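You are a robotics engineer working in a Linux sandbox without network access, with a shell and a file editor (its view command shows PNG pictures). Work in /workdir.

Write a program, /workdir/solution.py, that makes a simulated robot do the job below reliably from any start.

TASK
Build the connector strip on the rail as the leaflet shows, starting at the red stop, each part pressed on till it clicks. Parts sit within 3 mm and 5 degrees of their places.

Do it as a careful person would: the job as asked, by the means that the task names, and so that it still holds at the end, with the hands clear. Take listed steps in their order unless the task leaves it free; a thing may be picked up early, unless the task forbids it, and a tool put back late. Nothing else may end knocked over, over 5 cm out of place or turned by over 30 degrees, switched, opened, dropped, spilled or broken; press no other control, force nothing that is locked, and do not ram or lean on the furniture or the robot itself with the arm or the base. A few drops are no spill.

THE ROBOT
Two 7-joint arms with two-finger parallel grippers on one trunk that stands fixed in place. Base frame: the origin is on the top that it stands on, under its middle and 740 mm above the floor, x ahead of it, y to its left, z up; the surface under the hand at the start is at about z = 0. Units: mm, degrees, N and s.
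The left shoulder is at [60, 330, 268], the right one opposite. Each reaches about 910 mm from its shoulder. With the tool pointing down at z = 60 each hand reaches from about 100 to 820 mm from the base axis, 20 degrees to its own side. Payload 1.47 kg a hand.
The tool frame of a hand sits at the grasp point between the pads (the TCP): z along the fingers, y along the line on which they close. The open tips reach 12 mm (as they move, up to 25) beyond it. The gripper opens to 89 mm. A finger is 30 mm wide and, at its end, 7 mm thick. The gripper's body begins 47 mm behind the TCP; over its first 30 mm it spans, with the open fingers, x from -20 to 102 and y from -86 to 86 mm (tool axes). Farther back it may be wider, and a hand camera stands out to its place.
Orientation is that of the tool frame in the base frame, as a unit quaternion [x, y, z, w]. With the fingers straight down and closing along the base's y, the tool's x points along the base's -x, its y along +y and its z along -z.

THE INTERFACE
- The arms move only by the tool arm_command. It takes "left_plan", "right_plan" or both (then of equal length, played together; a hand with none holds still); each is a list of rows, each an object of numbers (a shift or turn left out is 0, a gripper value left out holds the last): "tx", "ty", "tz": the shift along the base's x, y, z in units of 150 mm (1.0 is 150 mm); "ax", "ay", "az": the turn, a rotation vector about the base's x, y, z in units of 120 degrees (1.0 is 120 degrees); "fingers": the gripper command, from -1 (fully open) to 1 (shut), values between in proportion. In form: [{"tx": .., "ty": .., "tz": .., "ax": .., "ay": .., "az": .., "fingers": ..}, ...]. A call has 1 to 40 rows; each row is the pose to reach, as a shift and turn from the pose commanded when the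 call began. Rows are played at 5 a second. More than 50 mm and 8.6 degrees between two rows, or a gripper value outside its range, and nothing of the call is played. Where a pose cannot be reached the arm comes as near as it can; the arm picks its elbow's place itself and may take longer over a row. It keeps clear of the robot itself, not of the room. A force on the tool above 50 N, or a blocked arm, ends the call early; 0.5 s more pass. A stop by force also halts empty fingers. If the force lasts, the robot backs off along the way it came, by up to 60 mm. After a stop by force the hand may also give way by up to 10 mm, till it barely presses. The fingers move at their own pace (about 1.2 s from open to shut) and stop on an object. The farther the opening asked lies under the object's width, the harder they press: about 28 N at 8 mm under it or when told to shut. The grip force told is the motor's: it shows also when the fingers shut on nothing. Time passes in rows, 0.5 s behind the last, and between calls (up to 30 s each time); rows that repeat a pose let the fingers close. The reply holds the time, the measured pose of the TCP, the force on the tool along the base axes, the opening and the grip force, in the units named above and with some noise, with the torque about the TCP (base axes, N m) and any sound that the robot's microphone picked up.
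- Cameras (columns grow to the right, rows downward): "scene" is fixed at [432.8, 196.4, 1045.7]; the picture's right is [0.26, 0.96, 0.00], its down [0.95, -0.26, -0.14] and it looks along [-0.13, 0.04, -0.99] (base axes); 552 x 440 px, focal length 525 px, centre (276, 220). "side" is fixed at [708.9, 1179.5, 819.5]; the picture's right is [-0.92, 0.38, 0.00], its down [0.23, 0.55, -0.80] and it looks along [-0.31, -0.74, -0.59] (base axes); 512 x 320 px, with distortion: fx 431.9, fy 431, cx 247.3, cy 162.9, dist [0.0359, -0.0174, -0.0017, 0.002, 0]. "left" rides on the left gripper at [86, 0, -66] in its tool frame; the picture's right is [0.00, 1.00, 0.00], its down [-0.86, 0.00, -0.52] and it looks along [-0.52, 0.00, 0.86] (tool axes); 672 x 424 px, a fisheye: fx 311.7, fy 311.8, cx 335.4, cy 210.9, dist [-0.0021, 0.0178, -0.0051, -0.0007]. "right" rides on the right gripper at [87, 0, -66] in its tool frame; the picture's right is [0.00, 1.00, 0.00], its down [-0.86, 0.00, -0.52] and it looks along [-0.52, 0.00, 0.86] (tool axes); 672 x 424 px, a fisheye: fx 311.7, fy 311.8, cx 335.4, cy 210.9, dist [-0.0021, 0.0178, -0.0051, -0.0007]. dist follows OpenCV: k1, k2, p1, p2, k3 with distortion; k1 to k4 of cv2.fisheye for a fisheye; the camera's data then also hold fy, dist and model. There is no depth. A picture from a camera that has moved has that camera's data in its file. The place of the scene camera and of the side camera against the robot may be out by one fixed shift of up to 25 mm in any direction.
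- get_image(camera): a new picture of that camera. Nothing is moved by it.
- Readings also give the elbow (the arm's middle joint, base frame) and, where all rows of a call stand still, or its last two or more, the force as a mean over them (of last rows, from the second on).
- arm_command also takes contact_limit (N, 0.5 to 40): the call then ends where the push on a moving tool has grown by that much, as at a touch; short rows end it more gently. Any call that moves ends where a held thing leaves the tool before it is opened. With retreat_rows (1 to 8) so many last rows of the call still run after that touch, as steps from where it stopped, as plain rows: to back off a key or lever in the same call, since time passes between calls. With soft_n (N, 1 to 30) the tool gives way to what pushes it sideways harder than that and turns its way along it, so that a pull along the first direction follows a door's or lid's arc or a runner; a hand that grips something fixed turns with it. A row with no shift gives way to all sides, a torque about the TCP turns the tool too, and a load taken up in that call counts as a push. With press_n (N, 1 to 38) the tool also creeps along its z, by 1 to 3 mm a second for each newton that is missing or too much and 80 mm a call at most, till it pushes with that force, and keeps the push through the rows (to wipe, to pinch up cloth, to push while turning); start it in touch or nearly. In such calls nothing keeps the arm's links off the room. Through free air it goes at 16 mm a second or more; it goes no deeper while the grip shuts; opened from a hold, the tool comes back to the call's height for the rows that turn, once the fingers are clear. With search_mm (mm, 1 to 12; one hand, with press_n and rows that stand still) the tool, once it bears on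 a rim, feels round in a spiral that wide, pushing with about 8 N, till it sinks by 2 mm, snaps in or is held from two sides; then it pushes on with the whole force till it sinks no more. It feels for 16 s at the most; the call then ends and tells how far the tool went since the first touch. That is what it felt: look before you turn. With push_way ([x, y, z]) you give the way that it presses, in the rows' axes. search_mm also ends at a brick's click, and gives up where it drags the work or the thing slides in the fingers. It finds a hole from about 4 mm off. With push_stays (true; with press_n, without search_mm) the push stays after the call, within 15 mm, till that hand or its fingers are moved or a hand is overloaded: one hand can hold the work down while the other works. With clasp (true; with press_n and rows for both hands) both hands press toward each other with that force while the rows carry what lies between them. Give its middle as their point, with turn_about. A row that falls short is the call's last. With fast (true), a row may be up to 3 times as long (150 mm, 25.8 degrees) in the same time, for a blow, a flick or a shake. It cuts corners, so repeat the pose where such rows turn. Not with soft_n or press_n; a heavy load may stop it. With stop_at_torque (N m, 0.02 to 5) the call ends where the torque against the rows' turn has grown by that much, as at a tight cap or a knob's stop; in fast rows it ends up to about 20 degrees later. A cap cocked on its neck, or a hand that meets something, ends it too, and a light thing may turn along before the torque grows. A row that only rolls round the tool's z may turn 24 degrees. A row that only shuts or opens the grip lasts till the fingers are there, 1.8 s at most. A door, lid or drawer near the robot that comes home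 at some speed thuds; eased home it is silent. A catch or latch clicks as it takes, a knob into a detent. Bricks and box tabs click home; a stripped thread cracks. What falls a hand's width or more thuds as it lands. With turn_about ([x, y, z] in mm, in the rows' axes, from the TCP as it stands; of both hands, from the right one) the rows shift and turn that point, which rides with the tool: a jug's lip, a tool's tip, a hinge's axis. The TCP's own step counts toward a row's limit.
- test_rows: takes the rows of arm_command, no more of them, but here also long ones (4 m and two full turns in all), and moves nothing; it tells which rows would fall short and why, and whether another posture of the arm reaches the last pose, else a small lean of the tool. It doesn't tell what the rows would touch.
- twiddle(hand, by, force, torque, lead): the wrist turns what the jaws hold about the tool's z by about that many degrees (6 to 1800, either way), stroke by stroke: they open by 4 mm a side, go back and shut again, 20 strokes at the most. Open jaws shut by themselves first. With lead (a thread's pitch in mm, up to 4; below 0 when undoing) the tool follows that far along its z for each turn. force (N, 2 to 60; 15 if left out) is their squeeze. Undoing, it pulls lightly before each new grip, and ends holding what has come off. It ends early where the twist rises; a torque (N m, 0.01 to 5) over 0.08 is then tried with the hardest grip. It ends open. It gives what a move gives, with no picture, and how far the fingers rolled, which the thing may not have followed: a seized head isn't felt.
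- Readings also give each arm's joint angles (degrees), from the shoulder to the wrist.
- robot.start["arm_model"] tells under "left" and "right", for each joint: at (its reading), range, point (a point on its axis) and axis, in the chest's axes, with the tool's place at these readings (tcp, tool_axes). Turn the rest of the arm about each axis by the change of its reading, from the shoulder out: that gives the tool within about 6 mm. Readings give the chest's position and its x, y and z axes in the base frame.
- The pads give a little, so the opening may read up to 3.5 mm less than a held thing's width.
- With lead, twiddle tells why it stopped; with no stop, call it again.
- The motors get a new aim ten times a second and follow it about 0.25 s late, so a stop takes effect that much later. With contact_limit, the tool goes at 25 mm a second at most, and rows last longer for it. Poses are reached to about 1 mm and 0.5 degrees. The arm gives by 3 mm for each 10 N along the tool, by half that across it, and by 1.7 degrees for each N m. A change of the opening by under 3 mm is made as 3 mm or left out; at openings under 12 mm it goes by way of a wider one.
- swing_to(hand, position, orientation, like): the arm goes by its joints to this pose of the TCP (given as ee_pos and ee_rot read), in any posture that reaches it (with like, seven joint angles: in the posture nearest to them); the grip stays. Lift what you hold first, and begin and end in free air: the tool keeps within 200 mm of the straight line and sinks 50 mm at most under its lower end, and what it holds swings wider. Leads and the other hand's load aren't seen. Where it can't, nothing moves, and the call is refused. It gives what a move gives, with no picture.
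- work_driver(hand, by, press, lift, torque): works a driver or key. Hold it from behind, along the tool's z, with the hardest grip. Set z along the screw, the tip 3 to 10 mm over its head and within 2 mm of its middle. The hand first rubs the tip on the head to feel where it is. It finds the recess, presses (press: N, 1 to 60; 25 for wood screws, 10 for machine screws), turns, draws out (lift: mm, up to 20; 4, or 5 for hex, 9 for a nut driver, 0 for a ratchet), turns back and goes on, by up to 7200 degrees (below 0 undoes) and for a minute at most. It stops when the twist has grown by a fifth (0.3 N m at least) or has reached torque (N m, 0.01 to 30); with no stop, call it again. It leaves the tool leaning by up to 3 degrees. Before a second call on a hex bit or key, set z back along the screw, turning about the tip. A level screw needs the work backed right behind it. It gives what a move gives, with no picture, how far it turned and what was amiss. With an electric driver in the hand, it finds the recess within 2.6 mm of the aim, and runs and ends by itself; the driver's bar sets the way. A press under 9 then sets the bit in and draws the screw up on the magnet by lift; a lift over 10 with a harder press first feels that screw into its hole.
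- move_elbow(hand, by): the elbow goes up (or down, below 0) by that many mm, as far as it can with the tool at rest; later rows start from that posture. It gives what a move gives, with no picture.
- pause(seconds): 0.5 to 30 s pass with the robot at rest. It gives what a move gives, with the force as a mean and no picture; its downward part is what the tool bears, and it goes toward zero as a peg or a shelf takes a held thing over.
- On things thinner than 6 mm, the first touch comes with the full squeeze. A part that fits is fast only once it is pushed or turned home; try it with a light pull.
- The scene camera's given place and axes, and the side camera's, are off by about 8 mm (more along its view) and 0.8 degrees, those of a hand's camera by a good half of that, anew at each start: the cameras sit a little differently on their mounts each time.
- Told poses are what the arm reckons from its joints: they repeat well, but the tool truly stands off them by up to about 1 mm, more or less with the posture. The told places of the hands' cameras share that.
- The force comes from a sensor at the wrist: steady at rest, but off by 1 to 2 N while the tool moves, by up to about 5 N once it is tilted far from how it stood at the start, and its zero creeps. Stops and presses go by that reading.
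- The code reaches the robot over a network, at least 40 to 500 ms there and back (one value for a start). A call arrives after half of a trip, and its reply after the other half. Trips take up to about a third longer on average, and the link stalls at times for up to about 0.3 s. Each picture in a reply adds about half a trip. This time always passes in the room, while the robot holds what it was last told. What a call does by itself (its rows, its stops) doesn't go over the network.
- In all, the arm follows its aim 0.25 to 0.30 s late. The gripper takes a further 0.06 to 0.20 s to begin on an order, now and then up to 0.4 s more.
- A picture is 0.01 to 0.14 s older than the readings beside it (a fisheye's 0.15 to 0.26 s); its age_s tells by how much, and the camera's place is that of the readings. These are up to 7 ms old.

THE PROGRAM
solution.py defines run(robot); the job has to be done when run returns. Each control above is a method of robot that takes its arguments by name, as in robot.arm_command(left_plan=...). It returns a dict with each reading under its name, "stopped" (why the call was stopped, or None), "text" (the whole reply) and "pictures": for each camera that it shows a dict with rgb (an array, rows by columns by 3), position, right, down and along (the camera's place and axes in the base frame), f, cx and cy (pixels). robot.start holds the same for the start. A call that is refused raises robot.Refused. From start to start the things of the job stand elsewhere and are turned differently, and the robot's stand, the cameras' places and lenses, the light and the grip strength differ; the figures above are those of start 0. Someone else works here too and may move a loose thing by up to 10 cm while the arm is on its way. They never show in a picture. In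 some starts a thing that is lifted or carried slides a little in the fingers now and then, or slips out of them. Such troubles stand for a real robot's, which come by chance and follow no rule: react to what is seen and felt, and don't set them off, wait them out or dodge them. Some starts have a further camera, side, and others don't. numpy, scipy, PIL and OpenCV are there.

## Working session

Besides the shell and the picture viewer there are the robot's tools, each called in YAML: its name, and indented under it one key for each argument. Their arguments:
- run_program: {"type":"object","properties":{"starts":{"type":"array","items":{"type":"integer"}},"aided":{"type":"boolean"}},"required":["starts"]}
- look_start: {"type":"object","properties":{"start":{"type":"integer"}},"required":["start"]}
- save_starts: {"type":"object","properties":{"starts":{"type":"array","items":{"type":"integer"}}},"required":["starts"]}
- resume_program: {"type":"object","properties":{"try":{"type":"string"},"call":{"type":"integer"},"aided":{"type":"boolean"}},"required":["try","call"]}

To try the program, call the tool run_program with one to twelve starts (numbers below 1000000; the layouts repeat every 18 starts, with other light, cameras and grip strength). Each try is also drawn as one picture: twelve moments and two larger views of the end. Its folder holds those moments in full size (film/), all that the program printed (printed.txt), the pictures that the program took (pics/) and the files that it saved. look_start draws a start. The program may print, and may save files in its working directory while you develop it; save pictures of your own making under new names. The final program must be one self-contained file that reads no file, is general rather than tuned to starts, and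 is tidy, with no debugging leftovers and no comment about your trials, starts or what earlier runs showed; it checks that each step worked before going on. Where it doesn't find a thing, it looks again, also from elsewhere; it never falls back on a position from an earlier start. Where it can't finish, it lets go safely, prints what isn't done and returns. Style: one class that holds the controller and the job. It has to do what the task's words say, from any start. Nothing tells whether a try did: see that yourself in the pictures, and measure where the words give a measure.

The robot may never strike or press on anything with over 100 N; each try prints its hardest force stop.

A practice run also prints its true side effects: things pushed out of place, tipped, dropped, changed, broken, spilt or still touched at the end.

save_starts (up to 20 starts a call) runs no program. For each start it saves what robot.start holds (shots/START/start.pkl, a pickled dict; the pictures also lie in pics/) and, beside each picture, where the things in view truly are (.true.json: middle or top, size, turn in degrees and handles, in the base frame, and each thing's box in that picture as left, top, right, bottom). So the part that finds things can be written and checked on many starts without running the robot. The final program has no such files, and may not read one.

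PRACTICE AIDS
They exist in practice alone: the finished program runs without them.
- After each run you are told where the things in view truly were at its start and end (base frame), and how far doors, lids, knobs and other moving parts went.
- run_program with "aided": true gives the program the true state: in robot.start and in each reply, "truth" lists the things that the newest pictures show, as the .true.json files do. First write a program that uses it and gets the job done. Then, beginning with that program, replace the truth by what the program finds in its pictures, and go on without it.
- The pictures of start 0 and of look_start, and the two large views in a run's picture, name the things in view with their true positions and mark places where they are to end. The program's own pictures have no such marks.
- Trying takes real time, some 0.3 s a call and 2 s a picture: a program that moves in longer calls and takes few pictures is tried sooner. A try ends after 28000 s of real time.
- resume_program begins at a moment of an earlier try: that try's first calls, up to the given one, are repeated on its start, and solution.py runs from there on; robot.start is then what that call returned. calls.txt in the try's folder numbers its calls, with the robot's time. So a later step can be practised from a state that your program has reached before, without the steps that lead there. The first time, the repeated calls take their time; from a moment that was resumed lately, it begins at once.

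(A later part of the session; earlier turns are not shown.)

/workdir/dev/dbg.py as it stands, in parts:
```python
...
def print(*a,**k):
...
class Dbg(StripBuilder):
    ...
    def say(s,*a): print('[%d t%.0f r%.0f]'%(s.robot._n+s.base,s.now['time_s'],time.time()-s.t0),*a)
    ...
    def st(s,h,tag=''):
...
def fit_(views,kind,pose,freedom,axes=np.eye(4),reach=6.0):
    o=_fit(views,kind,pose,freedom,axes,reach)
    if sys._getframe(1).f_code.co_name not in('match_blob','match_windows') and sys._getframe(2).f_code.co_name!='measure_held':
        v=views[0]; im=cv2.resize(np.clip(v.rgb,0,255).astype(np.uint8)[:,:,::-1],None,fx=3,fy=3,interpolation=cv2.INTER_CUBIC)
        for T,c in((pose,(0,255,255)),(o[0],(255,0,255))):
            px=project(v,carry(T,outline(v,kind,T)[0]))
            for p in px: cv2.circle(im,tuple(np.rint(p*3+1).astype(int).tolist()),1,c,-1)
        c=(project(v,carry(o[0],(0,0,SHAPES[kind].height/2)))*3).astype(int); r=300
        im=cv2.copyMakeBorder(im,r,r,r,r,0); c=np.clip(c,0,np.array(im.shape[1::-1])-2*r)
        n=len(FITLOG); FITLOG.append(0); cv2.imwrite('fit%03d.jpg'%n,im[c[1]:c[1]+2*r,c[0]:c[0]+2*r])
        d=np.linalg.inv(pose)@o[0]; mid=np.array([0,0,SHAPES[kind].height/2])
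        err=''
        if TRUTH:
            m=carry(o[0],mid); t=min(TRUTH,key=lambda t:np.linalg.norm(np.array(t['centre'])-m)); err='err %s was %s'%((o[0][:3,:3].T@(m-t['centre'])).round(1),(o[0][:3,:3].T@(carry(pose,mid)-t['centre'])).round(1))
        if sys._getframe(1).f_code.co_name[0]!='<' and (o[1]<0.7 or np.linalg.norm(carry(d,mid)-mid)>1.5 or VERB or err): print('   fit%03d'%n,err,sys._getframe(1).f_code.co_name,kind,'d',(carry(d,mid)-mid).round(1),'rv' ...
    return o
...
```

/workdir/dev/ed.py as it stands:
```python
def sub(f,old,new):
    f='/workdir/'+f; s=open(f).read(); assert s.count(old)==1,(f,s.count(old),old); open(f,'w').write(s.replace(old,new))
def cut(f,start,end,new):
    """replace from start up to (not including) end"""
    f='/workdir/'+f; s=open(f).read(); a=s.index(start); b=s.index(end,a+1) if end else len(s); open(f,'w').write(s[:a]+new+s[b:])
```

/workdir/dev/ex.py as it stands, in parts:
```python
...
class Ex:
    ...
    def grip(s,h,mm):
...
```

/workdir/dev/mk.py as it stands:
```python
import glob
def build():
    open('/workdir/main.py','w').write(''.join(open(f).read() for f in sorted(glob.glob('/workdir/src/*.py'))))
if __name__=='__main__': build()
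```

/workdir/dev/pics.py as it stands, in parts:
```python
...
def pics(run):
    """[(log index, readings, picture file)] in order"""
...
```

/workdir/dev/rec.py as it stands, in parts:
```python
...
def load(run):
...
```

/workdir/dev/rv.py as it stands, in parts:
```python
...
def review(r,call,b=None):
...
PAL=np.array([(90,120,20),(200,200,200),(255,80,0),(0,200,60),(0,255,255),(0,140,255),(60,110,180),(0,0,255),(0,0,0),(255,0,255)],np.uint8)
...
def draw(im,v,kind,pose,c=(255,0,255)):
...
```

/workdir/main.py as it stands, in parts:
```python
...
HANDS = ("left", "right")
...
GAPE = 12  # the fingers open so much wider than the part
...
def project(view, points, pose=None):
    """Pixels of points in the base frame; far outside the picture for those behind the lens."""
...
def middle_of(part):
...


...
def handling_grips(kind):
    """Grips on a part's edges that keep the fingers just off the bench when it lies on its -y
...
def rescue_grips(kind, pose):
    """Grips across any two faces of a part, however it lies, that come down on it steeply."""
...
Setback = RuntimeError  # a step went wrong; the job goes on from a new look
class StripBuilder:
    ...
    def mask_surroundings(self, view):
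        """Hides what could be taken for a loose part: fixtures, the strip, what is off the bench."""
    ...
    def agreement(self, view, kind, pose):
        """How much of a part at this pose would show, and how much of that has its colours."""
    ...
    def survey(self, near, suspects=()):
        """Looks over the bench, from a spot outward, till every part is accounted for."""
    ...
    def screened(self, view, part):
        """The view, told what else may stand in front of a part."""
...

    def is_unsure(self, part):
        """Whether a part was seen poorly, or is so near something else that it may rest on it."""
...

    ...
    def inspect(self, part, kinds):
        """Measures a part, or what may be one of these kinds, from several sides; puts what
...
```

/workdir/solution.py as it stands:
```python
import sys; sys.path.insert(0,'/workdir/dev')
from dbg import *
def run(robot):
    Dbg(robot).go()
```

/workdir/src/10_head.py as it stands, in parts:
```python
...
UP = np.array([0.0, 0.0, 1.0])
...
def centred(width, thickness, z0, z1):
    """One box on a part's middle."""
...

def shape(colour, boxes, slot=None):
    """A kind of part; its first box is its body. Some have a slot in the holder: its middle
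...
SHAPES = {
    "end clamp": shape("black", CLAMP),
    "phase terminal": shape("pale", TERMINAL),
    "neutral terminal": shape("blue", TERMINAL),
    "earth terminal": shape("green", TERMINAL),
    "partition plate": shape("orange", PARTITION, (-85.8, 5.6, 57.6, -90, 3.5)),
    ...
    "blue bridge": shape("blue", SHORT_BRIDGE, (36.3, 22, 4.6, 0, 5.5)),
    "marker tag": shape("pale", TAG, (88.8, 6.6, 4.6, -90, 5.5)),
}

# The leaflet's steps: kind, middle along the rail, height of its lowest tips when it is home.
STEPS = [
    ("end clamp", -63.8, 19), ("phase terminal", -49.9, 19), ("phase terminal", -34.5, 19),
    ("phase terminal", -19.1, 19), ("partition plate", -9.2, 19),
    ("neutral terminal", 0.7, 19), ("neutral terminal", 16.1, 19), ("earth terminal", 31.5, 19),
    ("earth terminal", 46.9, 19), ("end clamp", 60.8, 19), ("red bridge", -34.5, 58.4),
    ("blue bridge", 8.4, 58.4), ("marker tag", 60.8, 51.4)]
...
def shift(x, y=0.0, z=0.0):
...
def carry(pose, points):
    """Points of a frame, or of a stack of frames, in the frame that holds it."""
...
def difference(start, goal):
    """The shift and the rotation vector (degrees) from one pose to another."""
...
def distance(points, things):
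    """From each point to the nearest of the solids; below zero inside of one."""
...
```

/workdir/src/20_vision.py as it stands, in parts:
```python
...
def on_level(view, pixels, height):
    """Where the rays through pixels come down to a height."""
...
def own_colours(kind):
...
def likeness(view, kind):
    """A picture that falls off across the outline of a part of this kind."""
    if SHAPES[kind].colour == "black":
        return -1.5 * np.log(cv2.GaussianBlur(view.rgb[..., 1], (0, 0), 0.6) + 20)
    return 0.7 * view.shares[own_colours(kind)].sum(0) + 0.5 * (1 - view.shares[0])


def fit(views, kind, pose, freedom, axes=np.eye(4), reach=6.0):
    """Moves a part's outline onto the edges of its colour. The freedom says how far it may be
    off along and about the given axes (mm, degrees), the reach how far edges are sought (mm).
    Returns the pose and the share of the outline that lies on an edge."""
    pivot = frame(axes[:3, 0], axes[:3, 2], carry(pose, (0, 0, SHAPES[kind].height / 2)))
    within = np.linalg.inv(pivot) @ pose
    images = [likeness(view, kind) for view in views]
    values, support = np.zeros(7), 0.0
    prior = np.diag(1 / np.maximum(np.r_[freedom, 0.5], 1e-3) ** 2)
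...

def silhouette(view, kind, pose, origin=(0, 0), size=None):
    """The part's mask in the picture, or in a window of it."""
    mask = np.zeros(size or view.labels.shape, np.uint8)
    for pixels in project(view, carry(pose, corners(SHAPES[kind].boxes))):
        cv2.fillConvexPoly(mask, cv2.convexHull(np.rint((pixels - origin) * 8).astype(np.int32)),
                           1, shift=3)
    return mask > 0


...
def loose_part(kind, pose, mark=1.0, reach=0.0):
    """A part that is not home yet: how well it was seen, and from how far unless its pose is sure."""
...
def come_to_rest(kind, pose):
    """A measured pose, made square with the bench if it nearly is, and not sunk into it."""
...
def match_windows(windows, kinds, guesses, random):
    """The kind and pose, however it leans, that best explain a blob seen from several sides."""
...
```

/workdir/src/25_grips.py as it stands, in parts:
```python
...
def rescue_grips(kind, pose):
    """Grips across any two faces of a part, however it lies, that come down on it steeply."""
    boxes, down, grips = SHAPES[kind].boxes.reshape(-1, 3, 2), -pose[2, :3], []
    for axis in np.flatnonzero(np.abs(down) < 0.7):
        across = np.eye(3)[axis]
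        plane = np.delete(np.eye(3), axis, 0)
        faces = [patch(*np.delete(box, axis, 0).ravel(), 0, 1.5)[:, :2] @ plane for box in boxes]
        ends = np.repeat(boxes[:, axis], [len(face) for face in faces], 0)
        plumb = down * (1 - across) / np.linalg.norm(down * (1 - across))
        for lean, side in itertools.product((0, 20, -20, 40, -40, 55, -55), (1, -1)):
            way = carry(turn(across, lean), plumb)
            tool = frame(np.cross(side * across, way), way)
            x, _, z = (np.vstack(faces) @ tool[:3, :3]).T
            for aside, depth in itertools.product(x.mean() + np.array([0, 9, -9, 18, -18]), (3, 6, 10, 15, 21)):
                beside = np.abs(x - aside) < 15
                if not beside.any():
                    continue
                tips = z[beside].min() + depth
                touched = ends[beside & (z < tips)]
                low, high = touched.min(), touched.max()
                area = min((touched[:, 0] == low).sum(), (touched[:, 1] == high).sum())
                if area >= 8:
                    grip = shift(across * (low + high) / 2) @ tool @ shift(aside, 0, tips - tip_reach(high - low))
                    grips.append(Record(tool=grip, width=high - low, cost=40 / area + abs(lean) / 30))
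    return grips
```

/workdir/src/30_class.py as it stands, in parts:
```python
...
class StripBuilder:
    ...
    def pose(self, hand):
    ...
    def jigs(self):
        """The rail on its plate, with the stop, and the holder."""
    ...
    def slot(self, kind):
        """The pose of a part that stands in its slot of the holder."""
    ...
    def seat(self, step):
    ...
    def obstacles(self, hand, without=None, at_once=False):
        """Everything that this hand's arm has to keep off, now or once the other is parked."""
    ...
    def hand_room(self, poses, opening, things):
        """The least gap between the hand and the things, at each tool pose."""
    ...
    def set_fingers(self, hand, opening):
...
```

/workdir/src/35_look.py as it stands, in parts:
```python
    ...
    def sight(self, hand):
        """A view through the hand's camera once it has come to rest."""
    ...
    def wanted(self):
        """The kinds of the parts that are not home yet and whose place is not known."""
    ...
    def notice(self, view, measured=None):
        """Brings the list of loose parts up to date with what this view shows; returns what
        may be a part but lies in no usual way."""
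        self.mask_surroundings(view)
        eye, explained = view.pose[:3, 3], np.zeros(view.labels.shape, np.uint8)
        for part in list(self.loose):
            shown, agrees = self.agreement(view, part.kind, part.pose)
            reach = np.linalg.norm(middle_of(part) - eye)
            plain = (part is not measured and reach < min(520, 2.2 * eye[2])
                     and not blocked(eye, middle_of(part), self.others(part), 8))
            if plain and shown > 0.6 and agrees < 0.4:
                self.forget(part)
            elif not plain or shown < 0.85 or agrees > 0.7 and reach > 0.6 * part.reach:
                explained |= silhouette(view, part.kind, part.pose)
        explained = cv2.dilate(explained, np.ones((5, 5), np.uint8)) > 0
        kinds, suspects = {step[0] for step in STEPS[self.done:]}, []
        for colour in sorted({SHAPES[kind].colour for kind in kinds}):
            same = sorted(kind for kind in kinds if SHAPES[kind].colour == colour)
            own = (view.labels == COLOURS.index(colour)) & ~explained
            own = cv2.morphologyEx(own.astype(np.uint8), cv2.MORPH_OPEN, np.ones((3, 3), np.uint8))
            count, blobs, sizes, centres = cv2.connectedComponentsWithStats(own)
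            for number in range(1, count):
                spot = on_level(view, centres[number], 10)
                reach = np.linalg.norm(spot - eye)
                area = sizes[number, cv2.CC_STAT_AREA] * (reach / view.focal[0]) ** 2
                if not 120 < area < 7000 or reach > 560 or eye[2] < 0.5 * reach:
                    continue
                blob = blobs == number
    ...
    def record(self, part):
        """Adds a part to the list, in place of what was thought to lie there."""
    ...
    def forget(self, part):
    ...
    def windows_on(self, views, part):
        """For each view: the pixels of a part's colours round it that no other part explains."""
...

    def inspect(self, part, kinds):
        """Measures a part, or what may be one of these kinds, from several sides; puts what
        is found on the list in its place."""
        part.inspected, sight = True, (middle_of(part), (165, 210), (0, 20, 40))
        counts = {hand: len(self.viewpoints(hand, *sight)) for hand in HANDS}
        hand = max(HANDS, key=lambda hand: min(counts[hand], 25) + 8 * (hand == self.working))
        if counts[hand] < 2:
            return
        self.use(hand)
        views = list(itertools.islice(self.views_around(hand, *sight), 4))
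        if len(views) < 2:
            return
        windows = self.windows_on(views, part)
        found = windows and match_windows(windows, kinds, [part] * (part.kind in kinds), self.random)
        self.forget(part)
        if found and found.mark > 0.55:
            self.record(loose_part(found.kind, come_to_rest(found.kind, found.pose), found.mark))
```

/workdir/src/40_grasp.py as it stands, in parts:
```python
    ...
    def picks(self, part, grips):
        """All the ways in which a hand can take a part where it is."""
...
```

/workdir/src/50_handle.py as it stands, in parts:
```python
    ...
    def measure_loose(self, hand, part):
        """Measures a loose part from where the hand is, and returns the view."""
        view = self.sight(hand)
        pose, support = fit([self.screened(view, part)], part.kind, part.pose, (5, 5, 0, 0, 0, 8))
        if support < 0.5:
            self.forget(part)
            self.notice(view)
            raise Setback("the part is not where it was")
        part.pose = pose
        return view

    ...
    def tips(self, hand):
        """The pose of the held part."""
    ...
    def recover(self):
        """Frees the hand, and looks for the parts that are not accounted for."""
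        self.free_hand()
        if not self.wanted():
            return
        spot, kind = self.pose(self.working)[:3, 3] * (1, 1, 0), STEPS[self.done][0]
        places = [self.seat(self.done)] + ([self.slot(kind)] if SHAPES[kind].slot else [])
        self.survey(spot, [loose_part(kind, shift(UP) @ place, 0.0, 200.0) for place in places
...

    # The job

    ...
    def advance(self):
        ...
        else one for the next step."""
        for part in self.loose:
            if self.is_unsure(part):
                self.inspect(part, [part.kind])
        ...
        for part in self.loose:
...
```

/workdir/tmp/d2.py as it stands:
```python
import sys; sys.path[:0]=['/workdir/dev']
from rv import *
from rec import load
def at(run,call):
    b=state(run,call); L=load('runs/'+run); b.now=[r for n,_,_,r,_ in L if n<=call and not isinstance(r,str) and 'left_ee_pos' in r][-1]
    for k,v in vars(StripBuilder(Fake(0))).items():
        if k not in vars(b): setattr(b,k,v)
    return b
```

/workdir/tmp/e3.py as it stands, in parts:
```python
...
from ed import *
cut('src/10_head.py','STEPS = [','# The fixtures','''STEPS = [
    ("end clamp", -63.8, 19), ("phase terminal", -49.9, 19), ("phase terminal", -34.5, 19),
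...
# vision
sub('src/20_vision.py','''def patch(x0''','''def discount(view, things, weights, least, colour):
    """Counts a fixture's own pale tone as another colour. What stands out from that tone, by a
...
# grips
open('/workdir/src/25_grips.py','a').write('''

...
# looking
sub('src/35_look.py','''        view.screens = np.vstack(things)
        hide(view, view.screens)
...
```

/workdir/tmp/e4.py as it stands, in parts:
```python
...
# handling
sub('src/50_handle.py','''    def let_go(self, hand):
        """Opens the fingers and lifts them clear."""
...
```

```bash
cd /workdir; python - <<'E'
import sys; sys.path.insert(0,'/workdir/dev')
from ed import *
cut('src/50_handle.py','        for part in self.loose:\n            if self.is_unsure','        for part in self.loose:\n            if not part.vetted','''        for part in [part for part in self.loose if self.is_unsure(part)]:
            self.inspect(part, [part.kind])
            self.survey(middle_of(part) * (1, 1, 0))
''')
E
python dev/mk.py; cat > tmp/d3.py <<'E'
import sys,time; sys.path.insert(0,'/workdir/tmp')
from d2 import *
tl=lambda G:np.degrees(np.arccos(np.clip(-G[2,2],-1,1)))
for run,call,kind in (('024_start45',829,'red bridge'),('025_start48',595,'neutral terminal'),('025_start47',778,'earth terminal')):
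    b=at(run,call); p=[p for p in b.loose if p.kind==kind][0]; t=time.time()
    print(run,middle_of(p).round(1),p.pose[:3,:3].round(2).tolist())
    G=rescue_grips(kind,p.pose); P=b.picks(p,G); P.sort(key=lambda s:s.cost)
    print(len(G),len(P),len(b.picks(p,handling_grips(kind))),'%.1fs'%(time.time()-t))
    for s in P[:4]: print('  ',s.hand,'%.1f w%.0f tilt %.0f'%(s.cost,s.grip.width,tl(s.pose)),s.grip.cost)
    if not P:
        for h in HANDS:
            T=np.array([p.pose@g.tool for g in G+handling_grips(kind)]); W=[g.width for g in G+handling_grips(kind)]
            r=np.array([b.hand_room(x,w+GAPE,b.obstacles(h)) for x,w in zip(T,W)]); print(h,np.sort(r)[::-1][:12].round(1),[round(tl(T[i])) for i in np.argsort(-r)[:12]])
E
python tmp/d3.py
```

```text
024_start45 [ 76.7 -53.9   4. ] [[0.15, -0.0, -0.99], [-0.99, -0.0, -0.15], [-0.0, 1.0, -0.0]]
610 7 0 0.8s
   left 6.4 w27 tilt 20 4.303030303030303
   left 6.4 w27 tilt 20 4.666666666666667
   left 6.6 w15 tilt 20 4.303030303030303
   left 6.8 w36 tilt 55 4.690476190476191
025_start48 [433.8 103.4  27. ] [[-0.0, -0.39, -0.92], [0.0, -0.92, 0.39], [-1.0, -0.0, 0.0]]
610 638 0 1.9s
   left 0.8 w15 tilt 0 0.16806722689075632
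   left 0.9 w15 tilt 0 0.20408163265306123
   left 0.9 w15 tilt 0 0.24390243902439024
   left 0.9 w15 tilt 0 0.2597402597402597
025_start47 [308.   51.2  25.8] [[-0.06, 1.0, 0.0], [-0.01, 0.0, -1.0], [-1.0, -0.06, 0.01]]
608 950 2 2.5s
   right 0.8 w15 tilt 3 0.1388888888888889
   right 0.8 w15 tilt 3 0.1388888888888889
   right 0.8 w15 tilt 3 0.14285714285714285
   right 0.8 w15 tilt 3 0.14285714285714285
```

```bash
cd /workdir; cat > tmp/d4.py <<'E'
import sys,time; sys.path.insert(0,'/workdir/tmp')
from d2 import *
ims=[]
for s,call in ((54,1027),(59,1002),(43,1013)):
    run='025_start%d'%s; b,v=review(run,call,at(run,call-2)); p=[p for p in b.loose if p.kind=='marker tag'][0]
    T=[t for t in [r for n,name,_,r,_ in load('runs/'+run) if name=='get_image' and n<=call][-1]['truth'] if 'tag' in t['name']][0]
    for d in ((0,0),(1.5,1.5),(-1.5,-1.5)):
        pose,sup=fit([b.screened(v,p)],p.kind,b.slot(p.kind)@shift(*d),(5,5,0,0,0,8))
        print(s,'%.2f'%sup,pose[:3,:3].T@(carry(pose,(0,0,15))-T['centre']))
    b.mask_surroundings(v); print(b.agreement(v,p.kind,pose))
    c=project(v,middle_of(p)).astype(int); im=PAL[v.labels]; draw(im,v,p.kind,pose,(0,0,255))
    ims.append(im)
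cv2.imwrite('tmp/a.png',np.hstack([i[:,90:590] for i in ims]))
E
python tmp/d4.py
```

```text
54 0.49 [-0.18  0.46  0.54]
54 0.49 [-0.18  0.47  0.54]
54 0.49 [-0.18  0.45  0.54]
(0.7298020331728197, np.float64(0.5733137829912024))
59 0.42 [-0.36 -0.29  0.56]
59 0.49 [-0.34  3.16  0.56]
59 0.42 [-0.38 -0.31  0.56]
(0.747624703087886, np.float64(0.46386020651310567))
43 0.65 [-0.17  0.19  0.72]
43 0.67 [-0.01  5.02  0.72]
43 0.65 [-0.18  0.18  0.72]
(0.8128491620111732, np.float64(0.6020618556701031))
```

View /workdir/tmp/a.png

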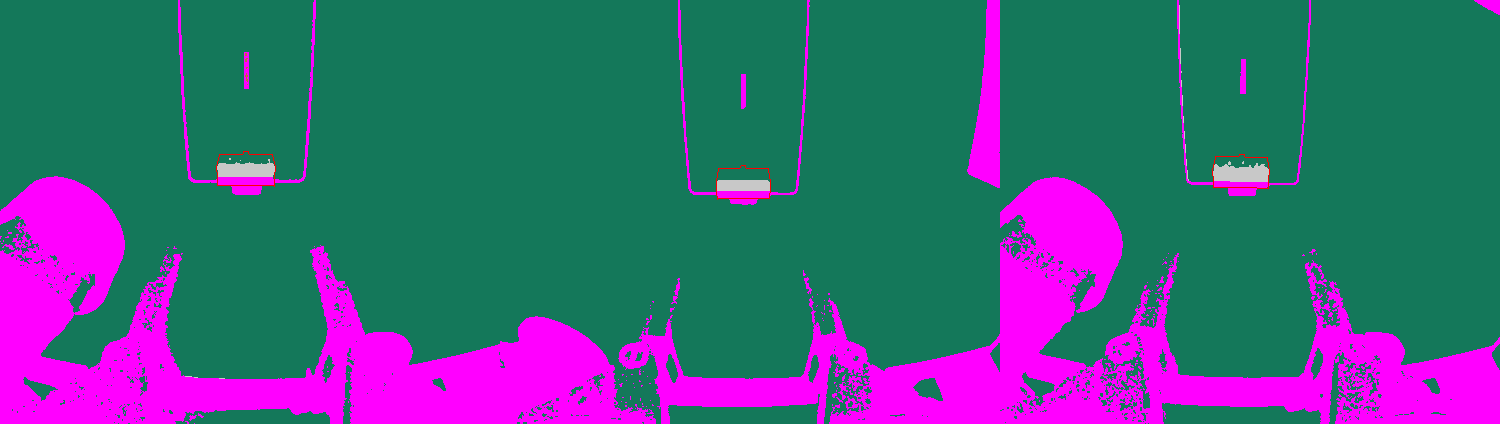

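```bash
cd /workdir; cat > tmp/e5.py <<'E'
import sys; sys.path.insert(0,'/workdir/dev')
from ed import *
sub('src/10_head.py','''-90, 5.5)),
}''','''-90, 5.5)),
    "tag's top": shape("pale", centred(30, 11, 29.8, 30)),  # all that shows of it on the holder
}''')
sub('src/20_vision.py','''def silhouette(''','''def fit_resting(views, kind, pose):
    """Fits a part as it can slide and turn on what it rests on."""
    if kind == "marker tag" and pose[2, 2] > 0.99:
        return fit(views, "tag's top", pose, (3, 3, 0, 0, 0, 4), reach=4)
    return fit(views, kind, pose, (5, 5, 0, 0, 0, 8))


def silhouette(''')
sub('src/50_handle.py','''fit([self.screened(view, part)], part.kind, part.pose, (5, 5, 0, 0, 0, 8))''','''fit_resting([self.screened(view, part)], part.kind, part.pose)''')
sub('src/35_look.py','''        windows = self.windows_on(views, part)
        found = windows and match_windows(windows, kinds, [part] * (part.kind in kinds), self.random)
        self.forget(part)
''','''        self.forget(part)
        for kind, nest in self.nests():
            if kind in kinds and np.linalg.norm(nest[:2, 3] - sight[0][:2]) < 35:
                pose, support = fit_resting([self.screened(view, part) for view in views], kind, nest)
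                if support > 0.55 and np.abs(difference(nest, pose)).max() < 3:
                    return self.record(loose_part(kind, pose, support))
        windows = self.windows_on(views, part)
        found = windows and match_windows(windows, kinds, [part] * (part.kind in kinds), self.random)
''')
sub('src/35_look.py','''    def inspect(self''','''    def nests(self):
        """The kinds and poses of parts that have dropped into the next seat or into their slots."""
        return [(STEPS[self.done][0], shift(1.5 * UP) @ self.seat(self.done))] + [
            (kind, self.slot(kind)) for kind, _, _ in STEPS[self.done:] if SHAPES[kind].slot]

    def inspect(self''')
sub('src/35_look.py','''            plain = (part is not measured and reach < min(520, 2.2 * eye[2])
''','''            plain = (part is not measured and reach < min(520, 2.2 * eye[2]) and part.pose[2, 3] < 9
                     and (part.pose[2, 2] < 0.99 or part.kind != "marker tag")
''')
sub('src/35_look.py',' and part.pose[2, 3] < 9\n',' and middle_of(part)[2] < 36\n')
cut('src/50_handle.py','        if not self.wanted():\n            return\n        spot','    # The job','''        spot = self.pose(self.working)[:3, 3] * (1, 1, 0)
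        if self.wanted():
            self.survey(spot, [loose_part(kind, nest, 0.0, 200.0) for kind, nest in self.nests()
                               if np.linalg.norm(nest[:2, 3] - spot[:2]) < 70])

''')
sub('src/25_grips.py','cost=40 / area + abs(lean) / 30)','cost=40 / area + abs(lean) / 30 + (axis == 1))')
open('/workdir/dev/dbg.py','a').write('''
class Chaos(Dbg):
    """practice only: opens the fingers on purpose now and then, to exercise the recovery"""
    CHANCE=0.25; MOST=9
    def drop(s,h,where,weight=1):
        rng=s.__dict__.setdefault('rng',np.random.default_rng(int(abs(s.robot.start['left_ee_pos'][0])*10)))
        if s.held is None or getattr(s,'drops',0)>=s.MOST*(s.done+2)/14 or rng.uniform()>s.CHANCE*weight: return
        s.drops=getattr(s,'drops',0)+1; s.say('NOTE drop',where,s.held.kind,s.tips(h)[:3,3].round())
        w,s.held=s.held.width,None; s.set_fingers(h,w+14); raise Setback('slipped on purpose')
    def deliver(s,st):
        r=super().deliver(st); near=distance(st.place[:3,3],s.jigs())<10
        s.drop(st.hand,'over the place',1.2 if near else 0.1); return r
    def pick(s,part,st):
        r=super().pick(part,st)
        if r and distance(middle_of(part),s.jigs())<45:
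            s.drop(st.hand,'after the lift',2.5 if part.kind=='partition plate' else 1)
        return r
''')
E
python tmp/e5.py; python dev/mk.py; sed -i 's/pose,sup=fit(\(.*\),(5,5,0,0,0,8))/pose,sup=fit_resting(\1)/' tmp/d4.py; python tmp/d4.py; cat > tmp/d5.py <<'E'
import sys,time; sys.path.insert(0,'/workdir/tmp')
from d2 import *
for run,call,kind in (('025_start47',729,'earth terminal'),('025_start47',655,'end clamp'),('024_start40',849,'red bridge')):
    b=at(run,call); P=[p for p in pics('runs/'+run) if p[0]<=call][-3:]
    views=[review(run,n,b)[1] for n,_,_ in P]; eye=np.mean([on_level(v,v.centre+(0,-50),0) for v in views],0)
    p=min([p for p in b.loose if p.kind==kind],key=lambda p:np.linalg.norm(middle_of(p)-eye)); t=time.time()
    W=b.windows_on(views,p); o=match_windows(W,[kind],[],b.random); q=come_to_rest(kind,o.pose)
    print(run,len(W),middle_of(p).round(1),p.pose[2,:3].round(2),'->',middle_of(o).round(1),o.pose[2,:3].round(2),'%.2f %.1fs'%(o.mark,time.time()-t),q[2].round(2))
E
python tmp/d5.py
```

```text
54 0.53 [ 0.06 -0.88  0.54]
54 0.53 [ 0.15 -0.8   0.54]
54 0.50 [-0.03 -0.98  0.54]
(0.7917964693665628, np.float64(0.5127868852459017))
59 0.72 [-0.38 -0.95  0.56]
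59 0.78 [-0.36 -0.85  0.56]
59 0.72 [-0.41 -0.97  0.56]
(0.7705882352941177, np.float64(0.44580152671755724))
43 0.70 [-0.11 -0.22  0.72]
43 0.15 [-0.13  1.15  0.72]
43 0.70 [-0.16 -0.24  0.72]
(0.8160535117056856, np.float64(0.5983606557377049))
025_start47 3 [308.   51.2  25.8] [-1.   -0.06  0.01] -> [308.   51.2  25.6] [1.   0.06 0.01] 0.71 3.2s [ 1.  0.  0. 27.]
025_start47 3 [336.3  94.8   5.4] [-0.02  1.    0.01] -> [336.3  94.8   5.3] [ 0.02 -1.    0.01] 0.78 3.4s [ 0. -1.  0.  6.]
024_start40 3 [387.7 286.9   6.7] [-0.    0.96 -0.29] -> [387.7 286.9   6.7] [-0.    0.96 -0.3 ] 0.88 2.9s [-0.    0.96 -0.3  11.83]
```

```bash
cd /workdir; python - <<'E'
import sys; sys.path.insert(0,'/workdir/dev')
from ed import *
cut('src/20_vision.py','    if SHAPES[kind].colour == "black":\n        return -1.5','def fit(','''    light = np.log(cv2.GaussianBlur(view.rgb[..., 1], (0, 0), 0.6) + 20)
    if SHAPES[kind].colour == "black":
        return -1.5 * light
    own = 0.7 * view.shares[own_colours(kind)].sum(0) + 0.5 * (1 - view.shares[0])
    return 0.5 * own + 2.5 * light if kind == "tag's top" else own


''')
E
python dev/mk.py; python tmp/d4.py; sed -i 's/Dbg(robot)/Chaos(robot)/' solution.py
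```

```text
54 0.88 [-0.09 -0.57  0.54]
54 0.90 [ 0.45 -0.56  0.54]
54 0.85 [-0.39 -0.56  0.54]
(0.7623248572911261, np.float64(0.5323349217154527))
59 0.97 [-0.32 -1.12  0.56]
59 0.33 [-0.31  3.08  0.56]
59 0.97 [-0.34 -1.13  0.56]
(0.7778436018957346, np.float64(0.44478293983244477))
43 0.95 [-0.12 -0.64  0.72]
43 0.95 [-0.05 -0.61  0.72]
43 0.97 [-0.16 -0.64  0.72]
(0.8369264787175235, np.float64(0.5785997357992074))
```

```bash
cd /workdir; python - <<'E'
import sys; sys.path.insert(0,'/workdir/dev')
from ed import *
sub('src/20_vision.py','''        return fit(views, "tag's top", pose, (3, 3, 0, 0, 0, 4), reach=4)
''','''        return max((fit(views, "tag's top", pose @ shift(0, off), (3, 3, 0, 0, 0, 4), reach=3)
                    for off in (0, -1.5, 1.5)), key=lambda result: result[1])
''')
sub('src/10_head.py','(88.8, 6.6, 4.6, -90, 5.5)','(88.8, 6.6, 4.6, -90, 5.2)')
sub('dev/dbg.py',"if sys._getframe(1).f_code.co_name[0]!='<' and","if (kind[0]=='t' or sys._getframe(1).f_code.co_name[0]!='<') and")
E
python dev/mk.py; python tmp/d4.py | grep -v np
```

```text
54 0.88 [-0.12 -0.44  0.24]
54 0.88 [ 0.57 -0.42  0.24]
54 0.85 [-0.4  -0.42  0.24]
59 0.97 [-0.34 -0.96  0.26]
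59 0.97 [-0.31 -0.96  0.26]
59 0.97 [-0.34 -0.97  0.26]
43 0.97 [-0.09 -0.51  0.42]
43 0.95 [-0.06 -0.5   0.42]
43 0.97 [-0.14 -0.51  0.42]
```

run_program:
  starts: [72,63,55,60,50,44]
  aided: true

```text
start 72: the program ran to its end; ended at 5048 s after 2585 calls; force stops 0; side effects: none; picture: runs/026_start72/film.png
truly, at the start (base frame, mm): end clamp middle [547.0, 443.0, 6.0], turned -18.0 degrees; phase terminal middle [315.0, 421.0, 8.0], turned -83.0 degrees; phase terminal middle [124.0, 246.0, 8.0], turned 131.0 degrees; phase terminal middle [417.0, 328.0, 8.0], turned -120.0 degrees; partition plate middle [267.0, 65.0, 34.0], turned -135.0 degrees; neutral terminal middle [248.0, 342.0, 8.0], turned -89.0 degrees; neutral terminal middle [481.0, 515.0, 8.0], turned -56.0 degrees; earth terminal middle [444.0, 235.0, 8.0], turned -60.0 degrees; earth terminal middle [69.0, 109.0, 8.0], turned 131.0 degrees; end clamp middle [386.0, 136.0, 6.0], turned 95.0 degrees; plug-in bridge middle [334.0, 183.0, 4.0], turned 126.0 degrees; plug-in bridge middle [310.0, -3.0, 4.0], turned 170.0 degrees; marker tag middle [82.0, -161.0, 6.0], turned 165.0 degrees; leaflet middle [578.0, 59.0, 133.0], turned -134.0 degrees
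truly, at the end (base frame, mm): end clamp middle [564.0, 530.0, 6.0], turned -16.0 degrees; phase terminal middle [241.0, 180.0, 35.0], turned 158.0 degrees; phase terminal middle [304.0, 240.0, 45.0], turned 45.0 degrees; phase terminal middle [314.0, 251.0, 45.0], turned 45.0 degrees; partition plate middle [267.0, 65.0, 34.0], turned -135.0 degrees; neutral terminal middle [248.0, 342.0, 8.0], turned -89.0 degrees; neutral terminal middle [481.0, 515.0, 8.0], turned -56.0 degrees; earth terminal middle [444.0, 235.0, 8.0], turned -60.0 degrees; earth terminal middle [69.0, 109.0, 8.0], turned 131.0 degrees; end clamp middle [324.0, 261.0, 41.0], turned 45.0 degrees; plug-in bridge middle [334.0, 183.0, 4.0], turned 126.0 degrees; plug-in bridge middle [310.0, -3.0, 4.0], turned 170.0 degrees; marker tag middle [82.0, -161.0, 6.0], turned 165.0 degrees; leaflet middle [578.0, 59.0, 133.0], turned -134.0 degrees
END 3 setbacks 5

start 63: the program ran to its end; ended at 2756 s after 1584 calls; force stops 0; side effects: none; picture: runs/026_start63/film.png
truly, at the start (base frame, mm): end clamp middle [460.0, 447.0, 6.0], turned 132.0 degrees; phase terminal middle [465.0, 205.0, 8.0], turned 19.0 degrees; phase terminal middle [539.0, 367.0, 8.0], turned -43.0 degrees; phase terminal middle [585.0, 245.0, 8.0], turned -26.0 degrees; partition plate middle [267.0, 65.0, 34.0], turned -135.0 degrees; neutral terminal middle [113.0, 185.0, 8.0], turned -80.0 degrees; neutral terminal middle [372.0, 387.0, 8.0], turned 82.0 degrees; earth terminal middle [366.0, 102.0, 8.0], turned -5.0 degrees; earth terminal middle [123.0, 76.0, 8.0], turned 43.0 degrees; end clamp middle [5.0, 170.0, 6.0], turned 170.0 degrees; plug-in bridge middle [76.0, -57.0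, 4.0], turned -82.0 degrees; plug-in bridge middle [207.0, 319.0, 4.0], turned -179.0 degrees; marker tag middle [282.0, -73.0, 6.0], turned 126.0 degrees; leaflet middle [538.0, -37.0, 133.0], turned -137.0 degrees
truly, at the end (base frame, mm): end clamp middle [324.0, 261.0, 41.0], turned -135.0 degrees; phase terminal middle [314.0, 251.0, 45.0], turned -135.0 degrees; phase terminal middle [304.0, 240.0, 45.0], turned 45.0 degrees; phase terminal middle [293.0, 229.0, 45.0], turned 45.0 degrees; partition plate middle [286.0, 222.0, 49.0], turned 45.0 degrees; neutral terminal middle [279.0, 215.0, 45.0], turned 45.0 degrees; neutral terminal middle [268.0, 204.0, 45.0], turned -135.0 degrees; earth terminal middle [257.0, 193.0, 45.0], turned 45.0 degrees; earth terminal middle [246.0, 182.0, 45.0], turned 45.0 degrees; end clamp middle [236.0, 173.0, 41.0], turned 45.0 degrees; plug-in bridge middle [304.0, 240.0, 72.0], turned 45.0 degrees; plug-in bridge middle [273.0, 210.0, 72.0], turned -135.0 degrees; marker tag middle [236.0, 173.0, 67.0], turned 45.0 degrees; leaflet middle [538.0, -37.0, 133.0], turned -137.0 degrees
not done: step 6, the neutral terminal
not done: step 7, the neutral terminal
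not done: step 12, the blue bridge
END 13 setbacks 8

start 55: the program ran to its end; ended at 2272 s after 1521 calls; force stops 0; side effects: none; picture: runs/026_start55/film.png
truly, at the start (base frame, mm): end clamp middle [380.0, -171.0, 6.0], turned -80.0 degrees; phase terminal middle [362.0, 132.0, 8.0], turned -177.0 degrees; phase terminal middle [288.0, 4.0, 8.0], turned 129.0 degrees; phase terminal middle [185.0, 231.0, 8.0], turned 136.0 degrees; partition plate middle [293.0, -215.0, 34.0], turned -90.0 degrees; neutral terminal middle [92.0, -445.0, 8.0], turned -119.0 degrees; neutral terminal middle [105.0, 3.0, 8.0], turned -10.0 degrees; earth terminal middle [187.0, 138.0, 8.0], turned 61.0 degrees; earth terminal middle [366.0, -446.0, 8.0], turned -31.0 degrees; end clamp middle [335.0, -99.0, 6.0], turned 13.0 degrees; plug-in bridge middle [369.0, -238.0, 4.0], turned 17.0 degrees; plug-in bridge middle [263.0, -142.0, 4.0], turned -142.0 degrees; marker tag middle [360.0, -365.0, 6.0], turned 158.0 degrees; leaflet middle [532.0, -34.0, 133.0], turned -88.0 degrees
truly, at the end (base frame, mm): end clamp middle [195.0, -161.0, 41.0], turned -90.0 degrees; phase terminal middle [195.0, -66.0, 45.0], turned 90.0 degrees; phase terminal middle [195.0, -50.0, 45.0], turned 90.0 degrees; phase terminal middle [195.0, -81.0, 45.0], turned -90.0 degrees; partition plate middle [195.0, -91.0, 49.0], turned 91.0 degrees; neutral terminal middle [195.0, -116.0, 45.0], turned 90.0 degrees; neutral terminal middle [195.0, -101.0, 45.0], turned 90.0 degrees; earth terminal middle [195.0, -132.0, 45.0], turned 90.0 degrees; earth terminal middle [195.0, -147.0, 45.0], turned 90.0 degrees; end clamp middle [195.0, -36.0, 41.0], turned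 -90.0 degrees; plug-in bridge middle [195.0, -66.0, 72.0], turned -90.0 degrees; plug-in bridge middle [195.0, -109.0, 72.0], turned -90.0 degrees; marker tag middle [195.0, -161.0, 67.0], turned -90.0 degrees; leaflet middle [532.0, -34.0, 133.0], turned -88.0 degrees
not done: step 6, the neutral terminal
END 13 setbacks 8

start 60: the program ran to its end; ended at 2455 s after 1287 calls; force stops 0; side effects: none; picture: runs/026_start60/film.png
truly, at the start (base frame, mm): end clamp middle [105.0, 139.0, 6.0], turned 152.0 degrees; phase terminal middle [100.0, -226.0, 8.0], turned -132.0 degrees; phase terminal middle [262.0, 129.0, 8.0], turned -80.0 degrees; phase terminal middle [345.0, 202.0, 8.0], turned 123.0 degrees; partition plate middle [293.0, -215.0, 34.0], turned -90.0 degrees; neutral terminal middle [185.0, -401.0, 8.0], turned -32.0 degrees; neutral terminal middle [332.0, -16.0, 8.0], turned 112.0 degrees; earth terminal middle [362.0, -122.0, 8.0], turned -165.0 degrees; earth terminal middle [425.0, -404.0, 8.0], turned -63.0 degrees; end clamp middle [361.0, -301.0, 6.0], turned -163.0 degrees; plug-in bridge middle [83.0, -119.0, 4.0], turned -135.0 degrees; plug-in bridge middle [242.0, -58.0, 8.0], turned 74.0 degrees; marker tag middle [192.0, -470.0, 6.0], turned 84.0 degrees; leaflet middle [550.0, -29.0, 133.0], turned -100.0 degrees
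truly, at the end (base frame, mm): end clamp middle [195.0, -36.0, 41.0], turned -90.0 degrees; phase terminal middle [195.0, -66.0, 45.0], turned 90.0 degrees; phase terminal middle [195.0, -50.0, 45.0], turned -90.0 degrees; phase terminal middle [195.0, -81.0, 45.0], turned -90.0 degrees; partition plate middle [216.0, -216.0, 28.0], turned -89.0 degrees; neutral terminal middle [185.0, -401.0, 8.0], turned -32.0 degrees; neutral terminal middle [332.0, -16.0, 8.0], turned 112.0 degrees; earth terminal middle [362.0, -122.0, 8.0], turned -165.0 degrees; earth terminal middle [425.0, -404.0, 8.0], turned -63.0 degrees; end clamp middle [361.0, -301.0, 6.0], turned -163.0 degrees; plug-in bridge middle [83.0, -119.0, 4.0], turned -135.0 degrees; plug-in bridge middle [249.0, -59.0, 7.0], turned 48.0 degrees; marker tag middle [192.0, -470.0, 6.0], turned 84.0 degrees; leaflet middle [550.0, -29.0, 133.0], turned -100.0 degrees
END 4 setbacks 8

start 50: the program ran to its end; ended at 1622 s after 907 calls; force stops 0; side effects: none; picture: runs/026_start50/film.png
truly, at the start (base frame, mm): end clamp middle [369.0, -164.0, 6.0], turned -157.0 degrees; phase terminal middle [381.0, 54.0, 8.0], turned 28.0 degrees; phase terminal middle [287.0, -109.0, 8.0], turned -26.0 degrees; phase terminal middle [264.0, 255.0, 8.0], turned 167.0 degrees; partition plate middle [293.0, -215.0, 34.0], turned -90.0 degrees; neutral terminal middle [294.0, -25.0, 8.0], turned -28.0 degrees; neutral terminal middle [166.0, 96.0, 8.0], turned 134.0 degrees; earth terminal middle [21.0, 190.0, 8.0], turned -173.0 degrees; earth terminal middle [408.0, -436.0, 8.0], turned -83.0 degrees; end clamp middle [374.0, -274.0, 6.0], turned 25.0 degrees; plug-in bridge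 middle [193.0, -284.0, 4.0], turned -45.0 degrees; plug-in bridge middle [360.0, -372.0, 4.0], turned 10.0 degrees; marker tag middle [241.0, -174.0, 9.0], turned -7.0 degrees; leaflet middle [558.0, -132.0, 133.0], turned -98.0 degrees
truly, at the end (base frame, mm): end clamp middle [371.0, -163.0, 6.0], turned -158.0 degrees; phase terminal middle [195.0, -66.0, 45.0], turned 90.0 degrees; phase terminal middle [195.0, -50.0, 45.0], turned 90.0 degrees; phase terminal middle [195.0, -81.0, 45.0], turned 90.0 degrees; partition plate middle [195.0, -222.0, 8.0], turned -90.0 degrees; neutral terminal middle [294.0, -25.0, 8.0], turned -28.0 degrees; neutral terminal middle [166.0, 96.0, 8.0], turned 134.0 degrees; earth terminal middle [21.0, 190.0, 8.0], turned -173.0 degrees; earth terminal middle [408.0, -436.0, 8.0], turned -83.0 degrees; end clamp middle [195.0, -36.0, 41.0], turned 90.0 degrees; plug-in bridge middle [193.0, -284.0, 4.0], turned -45.0 degrees; plug-in bridge middle [360.0, -372.0, 4.0], turned 10.0 degrees; marker tag middle [327.0, -182.0, 6.0], turned 125.0 degrees; leaflet middle [558.0, -132.0, 133.0], turned -98.0 degrees
END 4 setbacks 10

start 44: the program ran to its end; ended at 21766 s after 12930 calls; force stops 0; side effects: ts block is still touched; picture: runs/026_start44/film.png
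truly, at the start (base frame, mm): end clamp middle [349.0, 163.0, 6.0], turned 42.0 degrees; phase terminal middle [371.0, 278.0, 8.0], turned -23.0 degrees; phase terminal middle [292.0, 369.0, 8.0], turned -148.0 degrees; phase terminal middle [270.0, 255.0, 8.0], turned 176.0 degrees; partition plate middle [293.0, 85.0, 34.0], turned -90.0 degrees; neutral terminal middle [109.0, -26.0, 8.0], turned 94.0 degrees; neutral terminal middle [279.0, 587.0, 8.0], turned 27.0 degrees; earth terminal middle [69.0, 168.0, 26.0], turned 3.0 degrees; earth terminal middle [386.0, -67.0, 8.0], turned -73.0 degrees; end clamp middle [138.0, -113.0, 6.0], turned 111.0 degrees; plug-in bridge middle [398.0, 40.0, 4.0], turned 162.0 degrees; plug-in bridge middle [238.0, -124.0, 4.0], turned -11.0 degrees; marker tag middle [213.0, 10.0, 6.0], turned -103.0 degrees; leaflet middle [539.0, 303.0, 133.0], turned -86.0 degrees
truly, at the end (base frame, mm): end clamp middle [195.0, 264.0, 41.0], turned 90.0 degrees; phase terminal middle [195.0, 231.0, 89.0], turned 90.0 degrees; phase terminal middle [195.0, 234.0, 46.0], turned 90.0 degrees; phase terminal middle [195.0, 250.0, 45.0], turned 90.0 degrees; partition plate middle [293.0, 85.0, 34.0], turned -90.0 degrees; neutral terminal middle [109.0, -26.0, 8.0], turned 94.0 degrees; neutral terminal middle [279.0, 587.0, 8.0], turned 27.0 degrees; earth terminal middle [69.0, 168.0, 26.0], turned 3.0 degrees; earth terminal middle [386.0, -67.0, 8.0], turned -73.0 degrees; end clamp middle [138.0, -113.0, 6.0], turned 111.0 degrees; plug-in bridge middle [398.0, 40.0, 4.0], turned 162.0 degrees; plug-in bridge middle [238.0, -124.0, 4.0], turned -11.0 degrees; marker tag middle [213.0, 10.0, 6.0], turned -103.0 degrees; leaflet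 middle [539.0, 303.0, 133.0], turned -86.0 degrees
END 2 setbacks 7
```

```bash
cd /workdir; ls; ls src dev; wc -l src/*.py main.py; ls -d tries/* runs/* 2>/dev/null | tail -20
```

```text
__pycache__
dev
main.py
pics
runs
shots
solution.py
src
start0
tmp
dev:
__pycache__
cam.py
dbg.py
ed.py
ev.sh
ex.py
fm.py
kin.py
lg.py
mk.py
mont.py
pics.py
pv.py
rec.py
rv.py
sim.py

src:
10_head.py
20_vision.py
25_grips.py
30_class.py
35_look.py
40_grasp.py
50_handle.py
   292 src/10_head.py
   514 src/20_vision.py
    74 src/25_grips.py
   370 src/30_class.py
   341 src/35_look.py
   113 src/40_grasp.py
   431 src/50_handle.py
  2135 main.py
  4270 total
runs/023_start24
runs/023_start38
runs/024_start37
runs/024_start39
runs/024_start40
runs/024_start41
runs/024_start45
runs/024_start46
runs/025_start43
runs/025_start47
runs/025_start48
runs/025_start54
runs/025_start56
runs/025_start59
runs/026_start44
runs/026_start50
runs/026_start55
runs/026_start60
runs/026_start63
runs/026_start72
```

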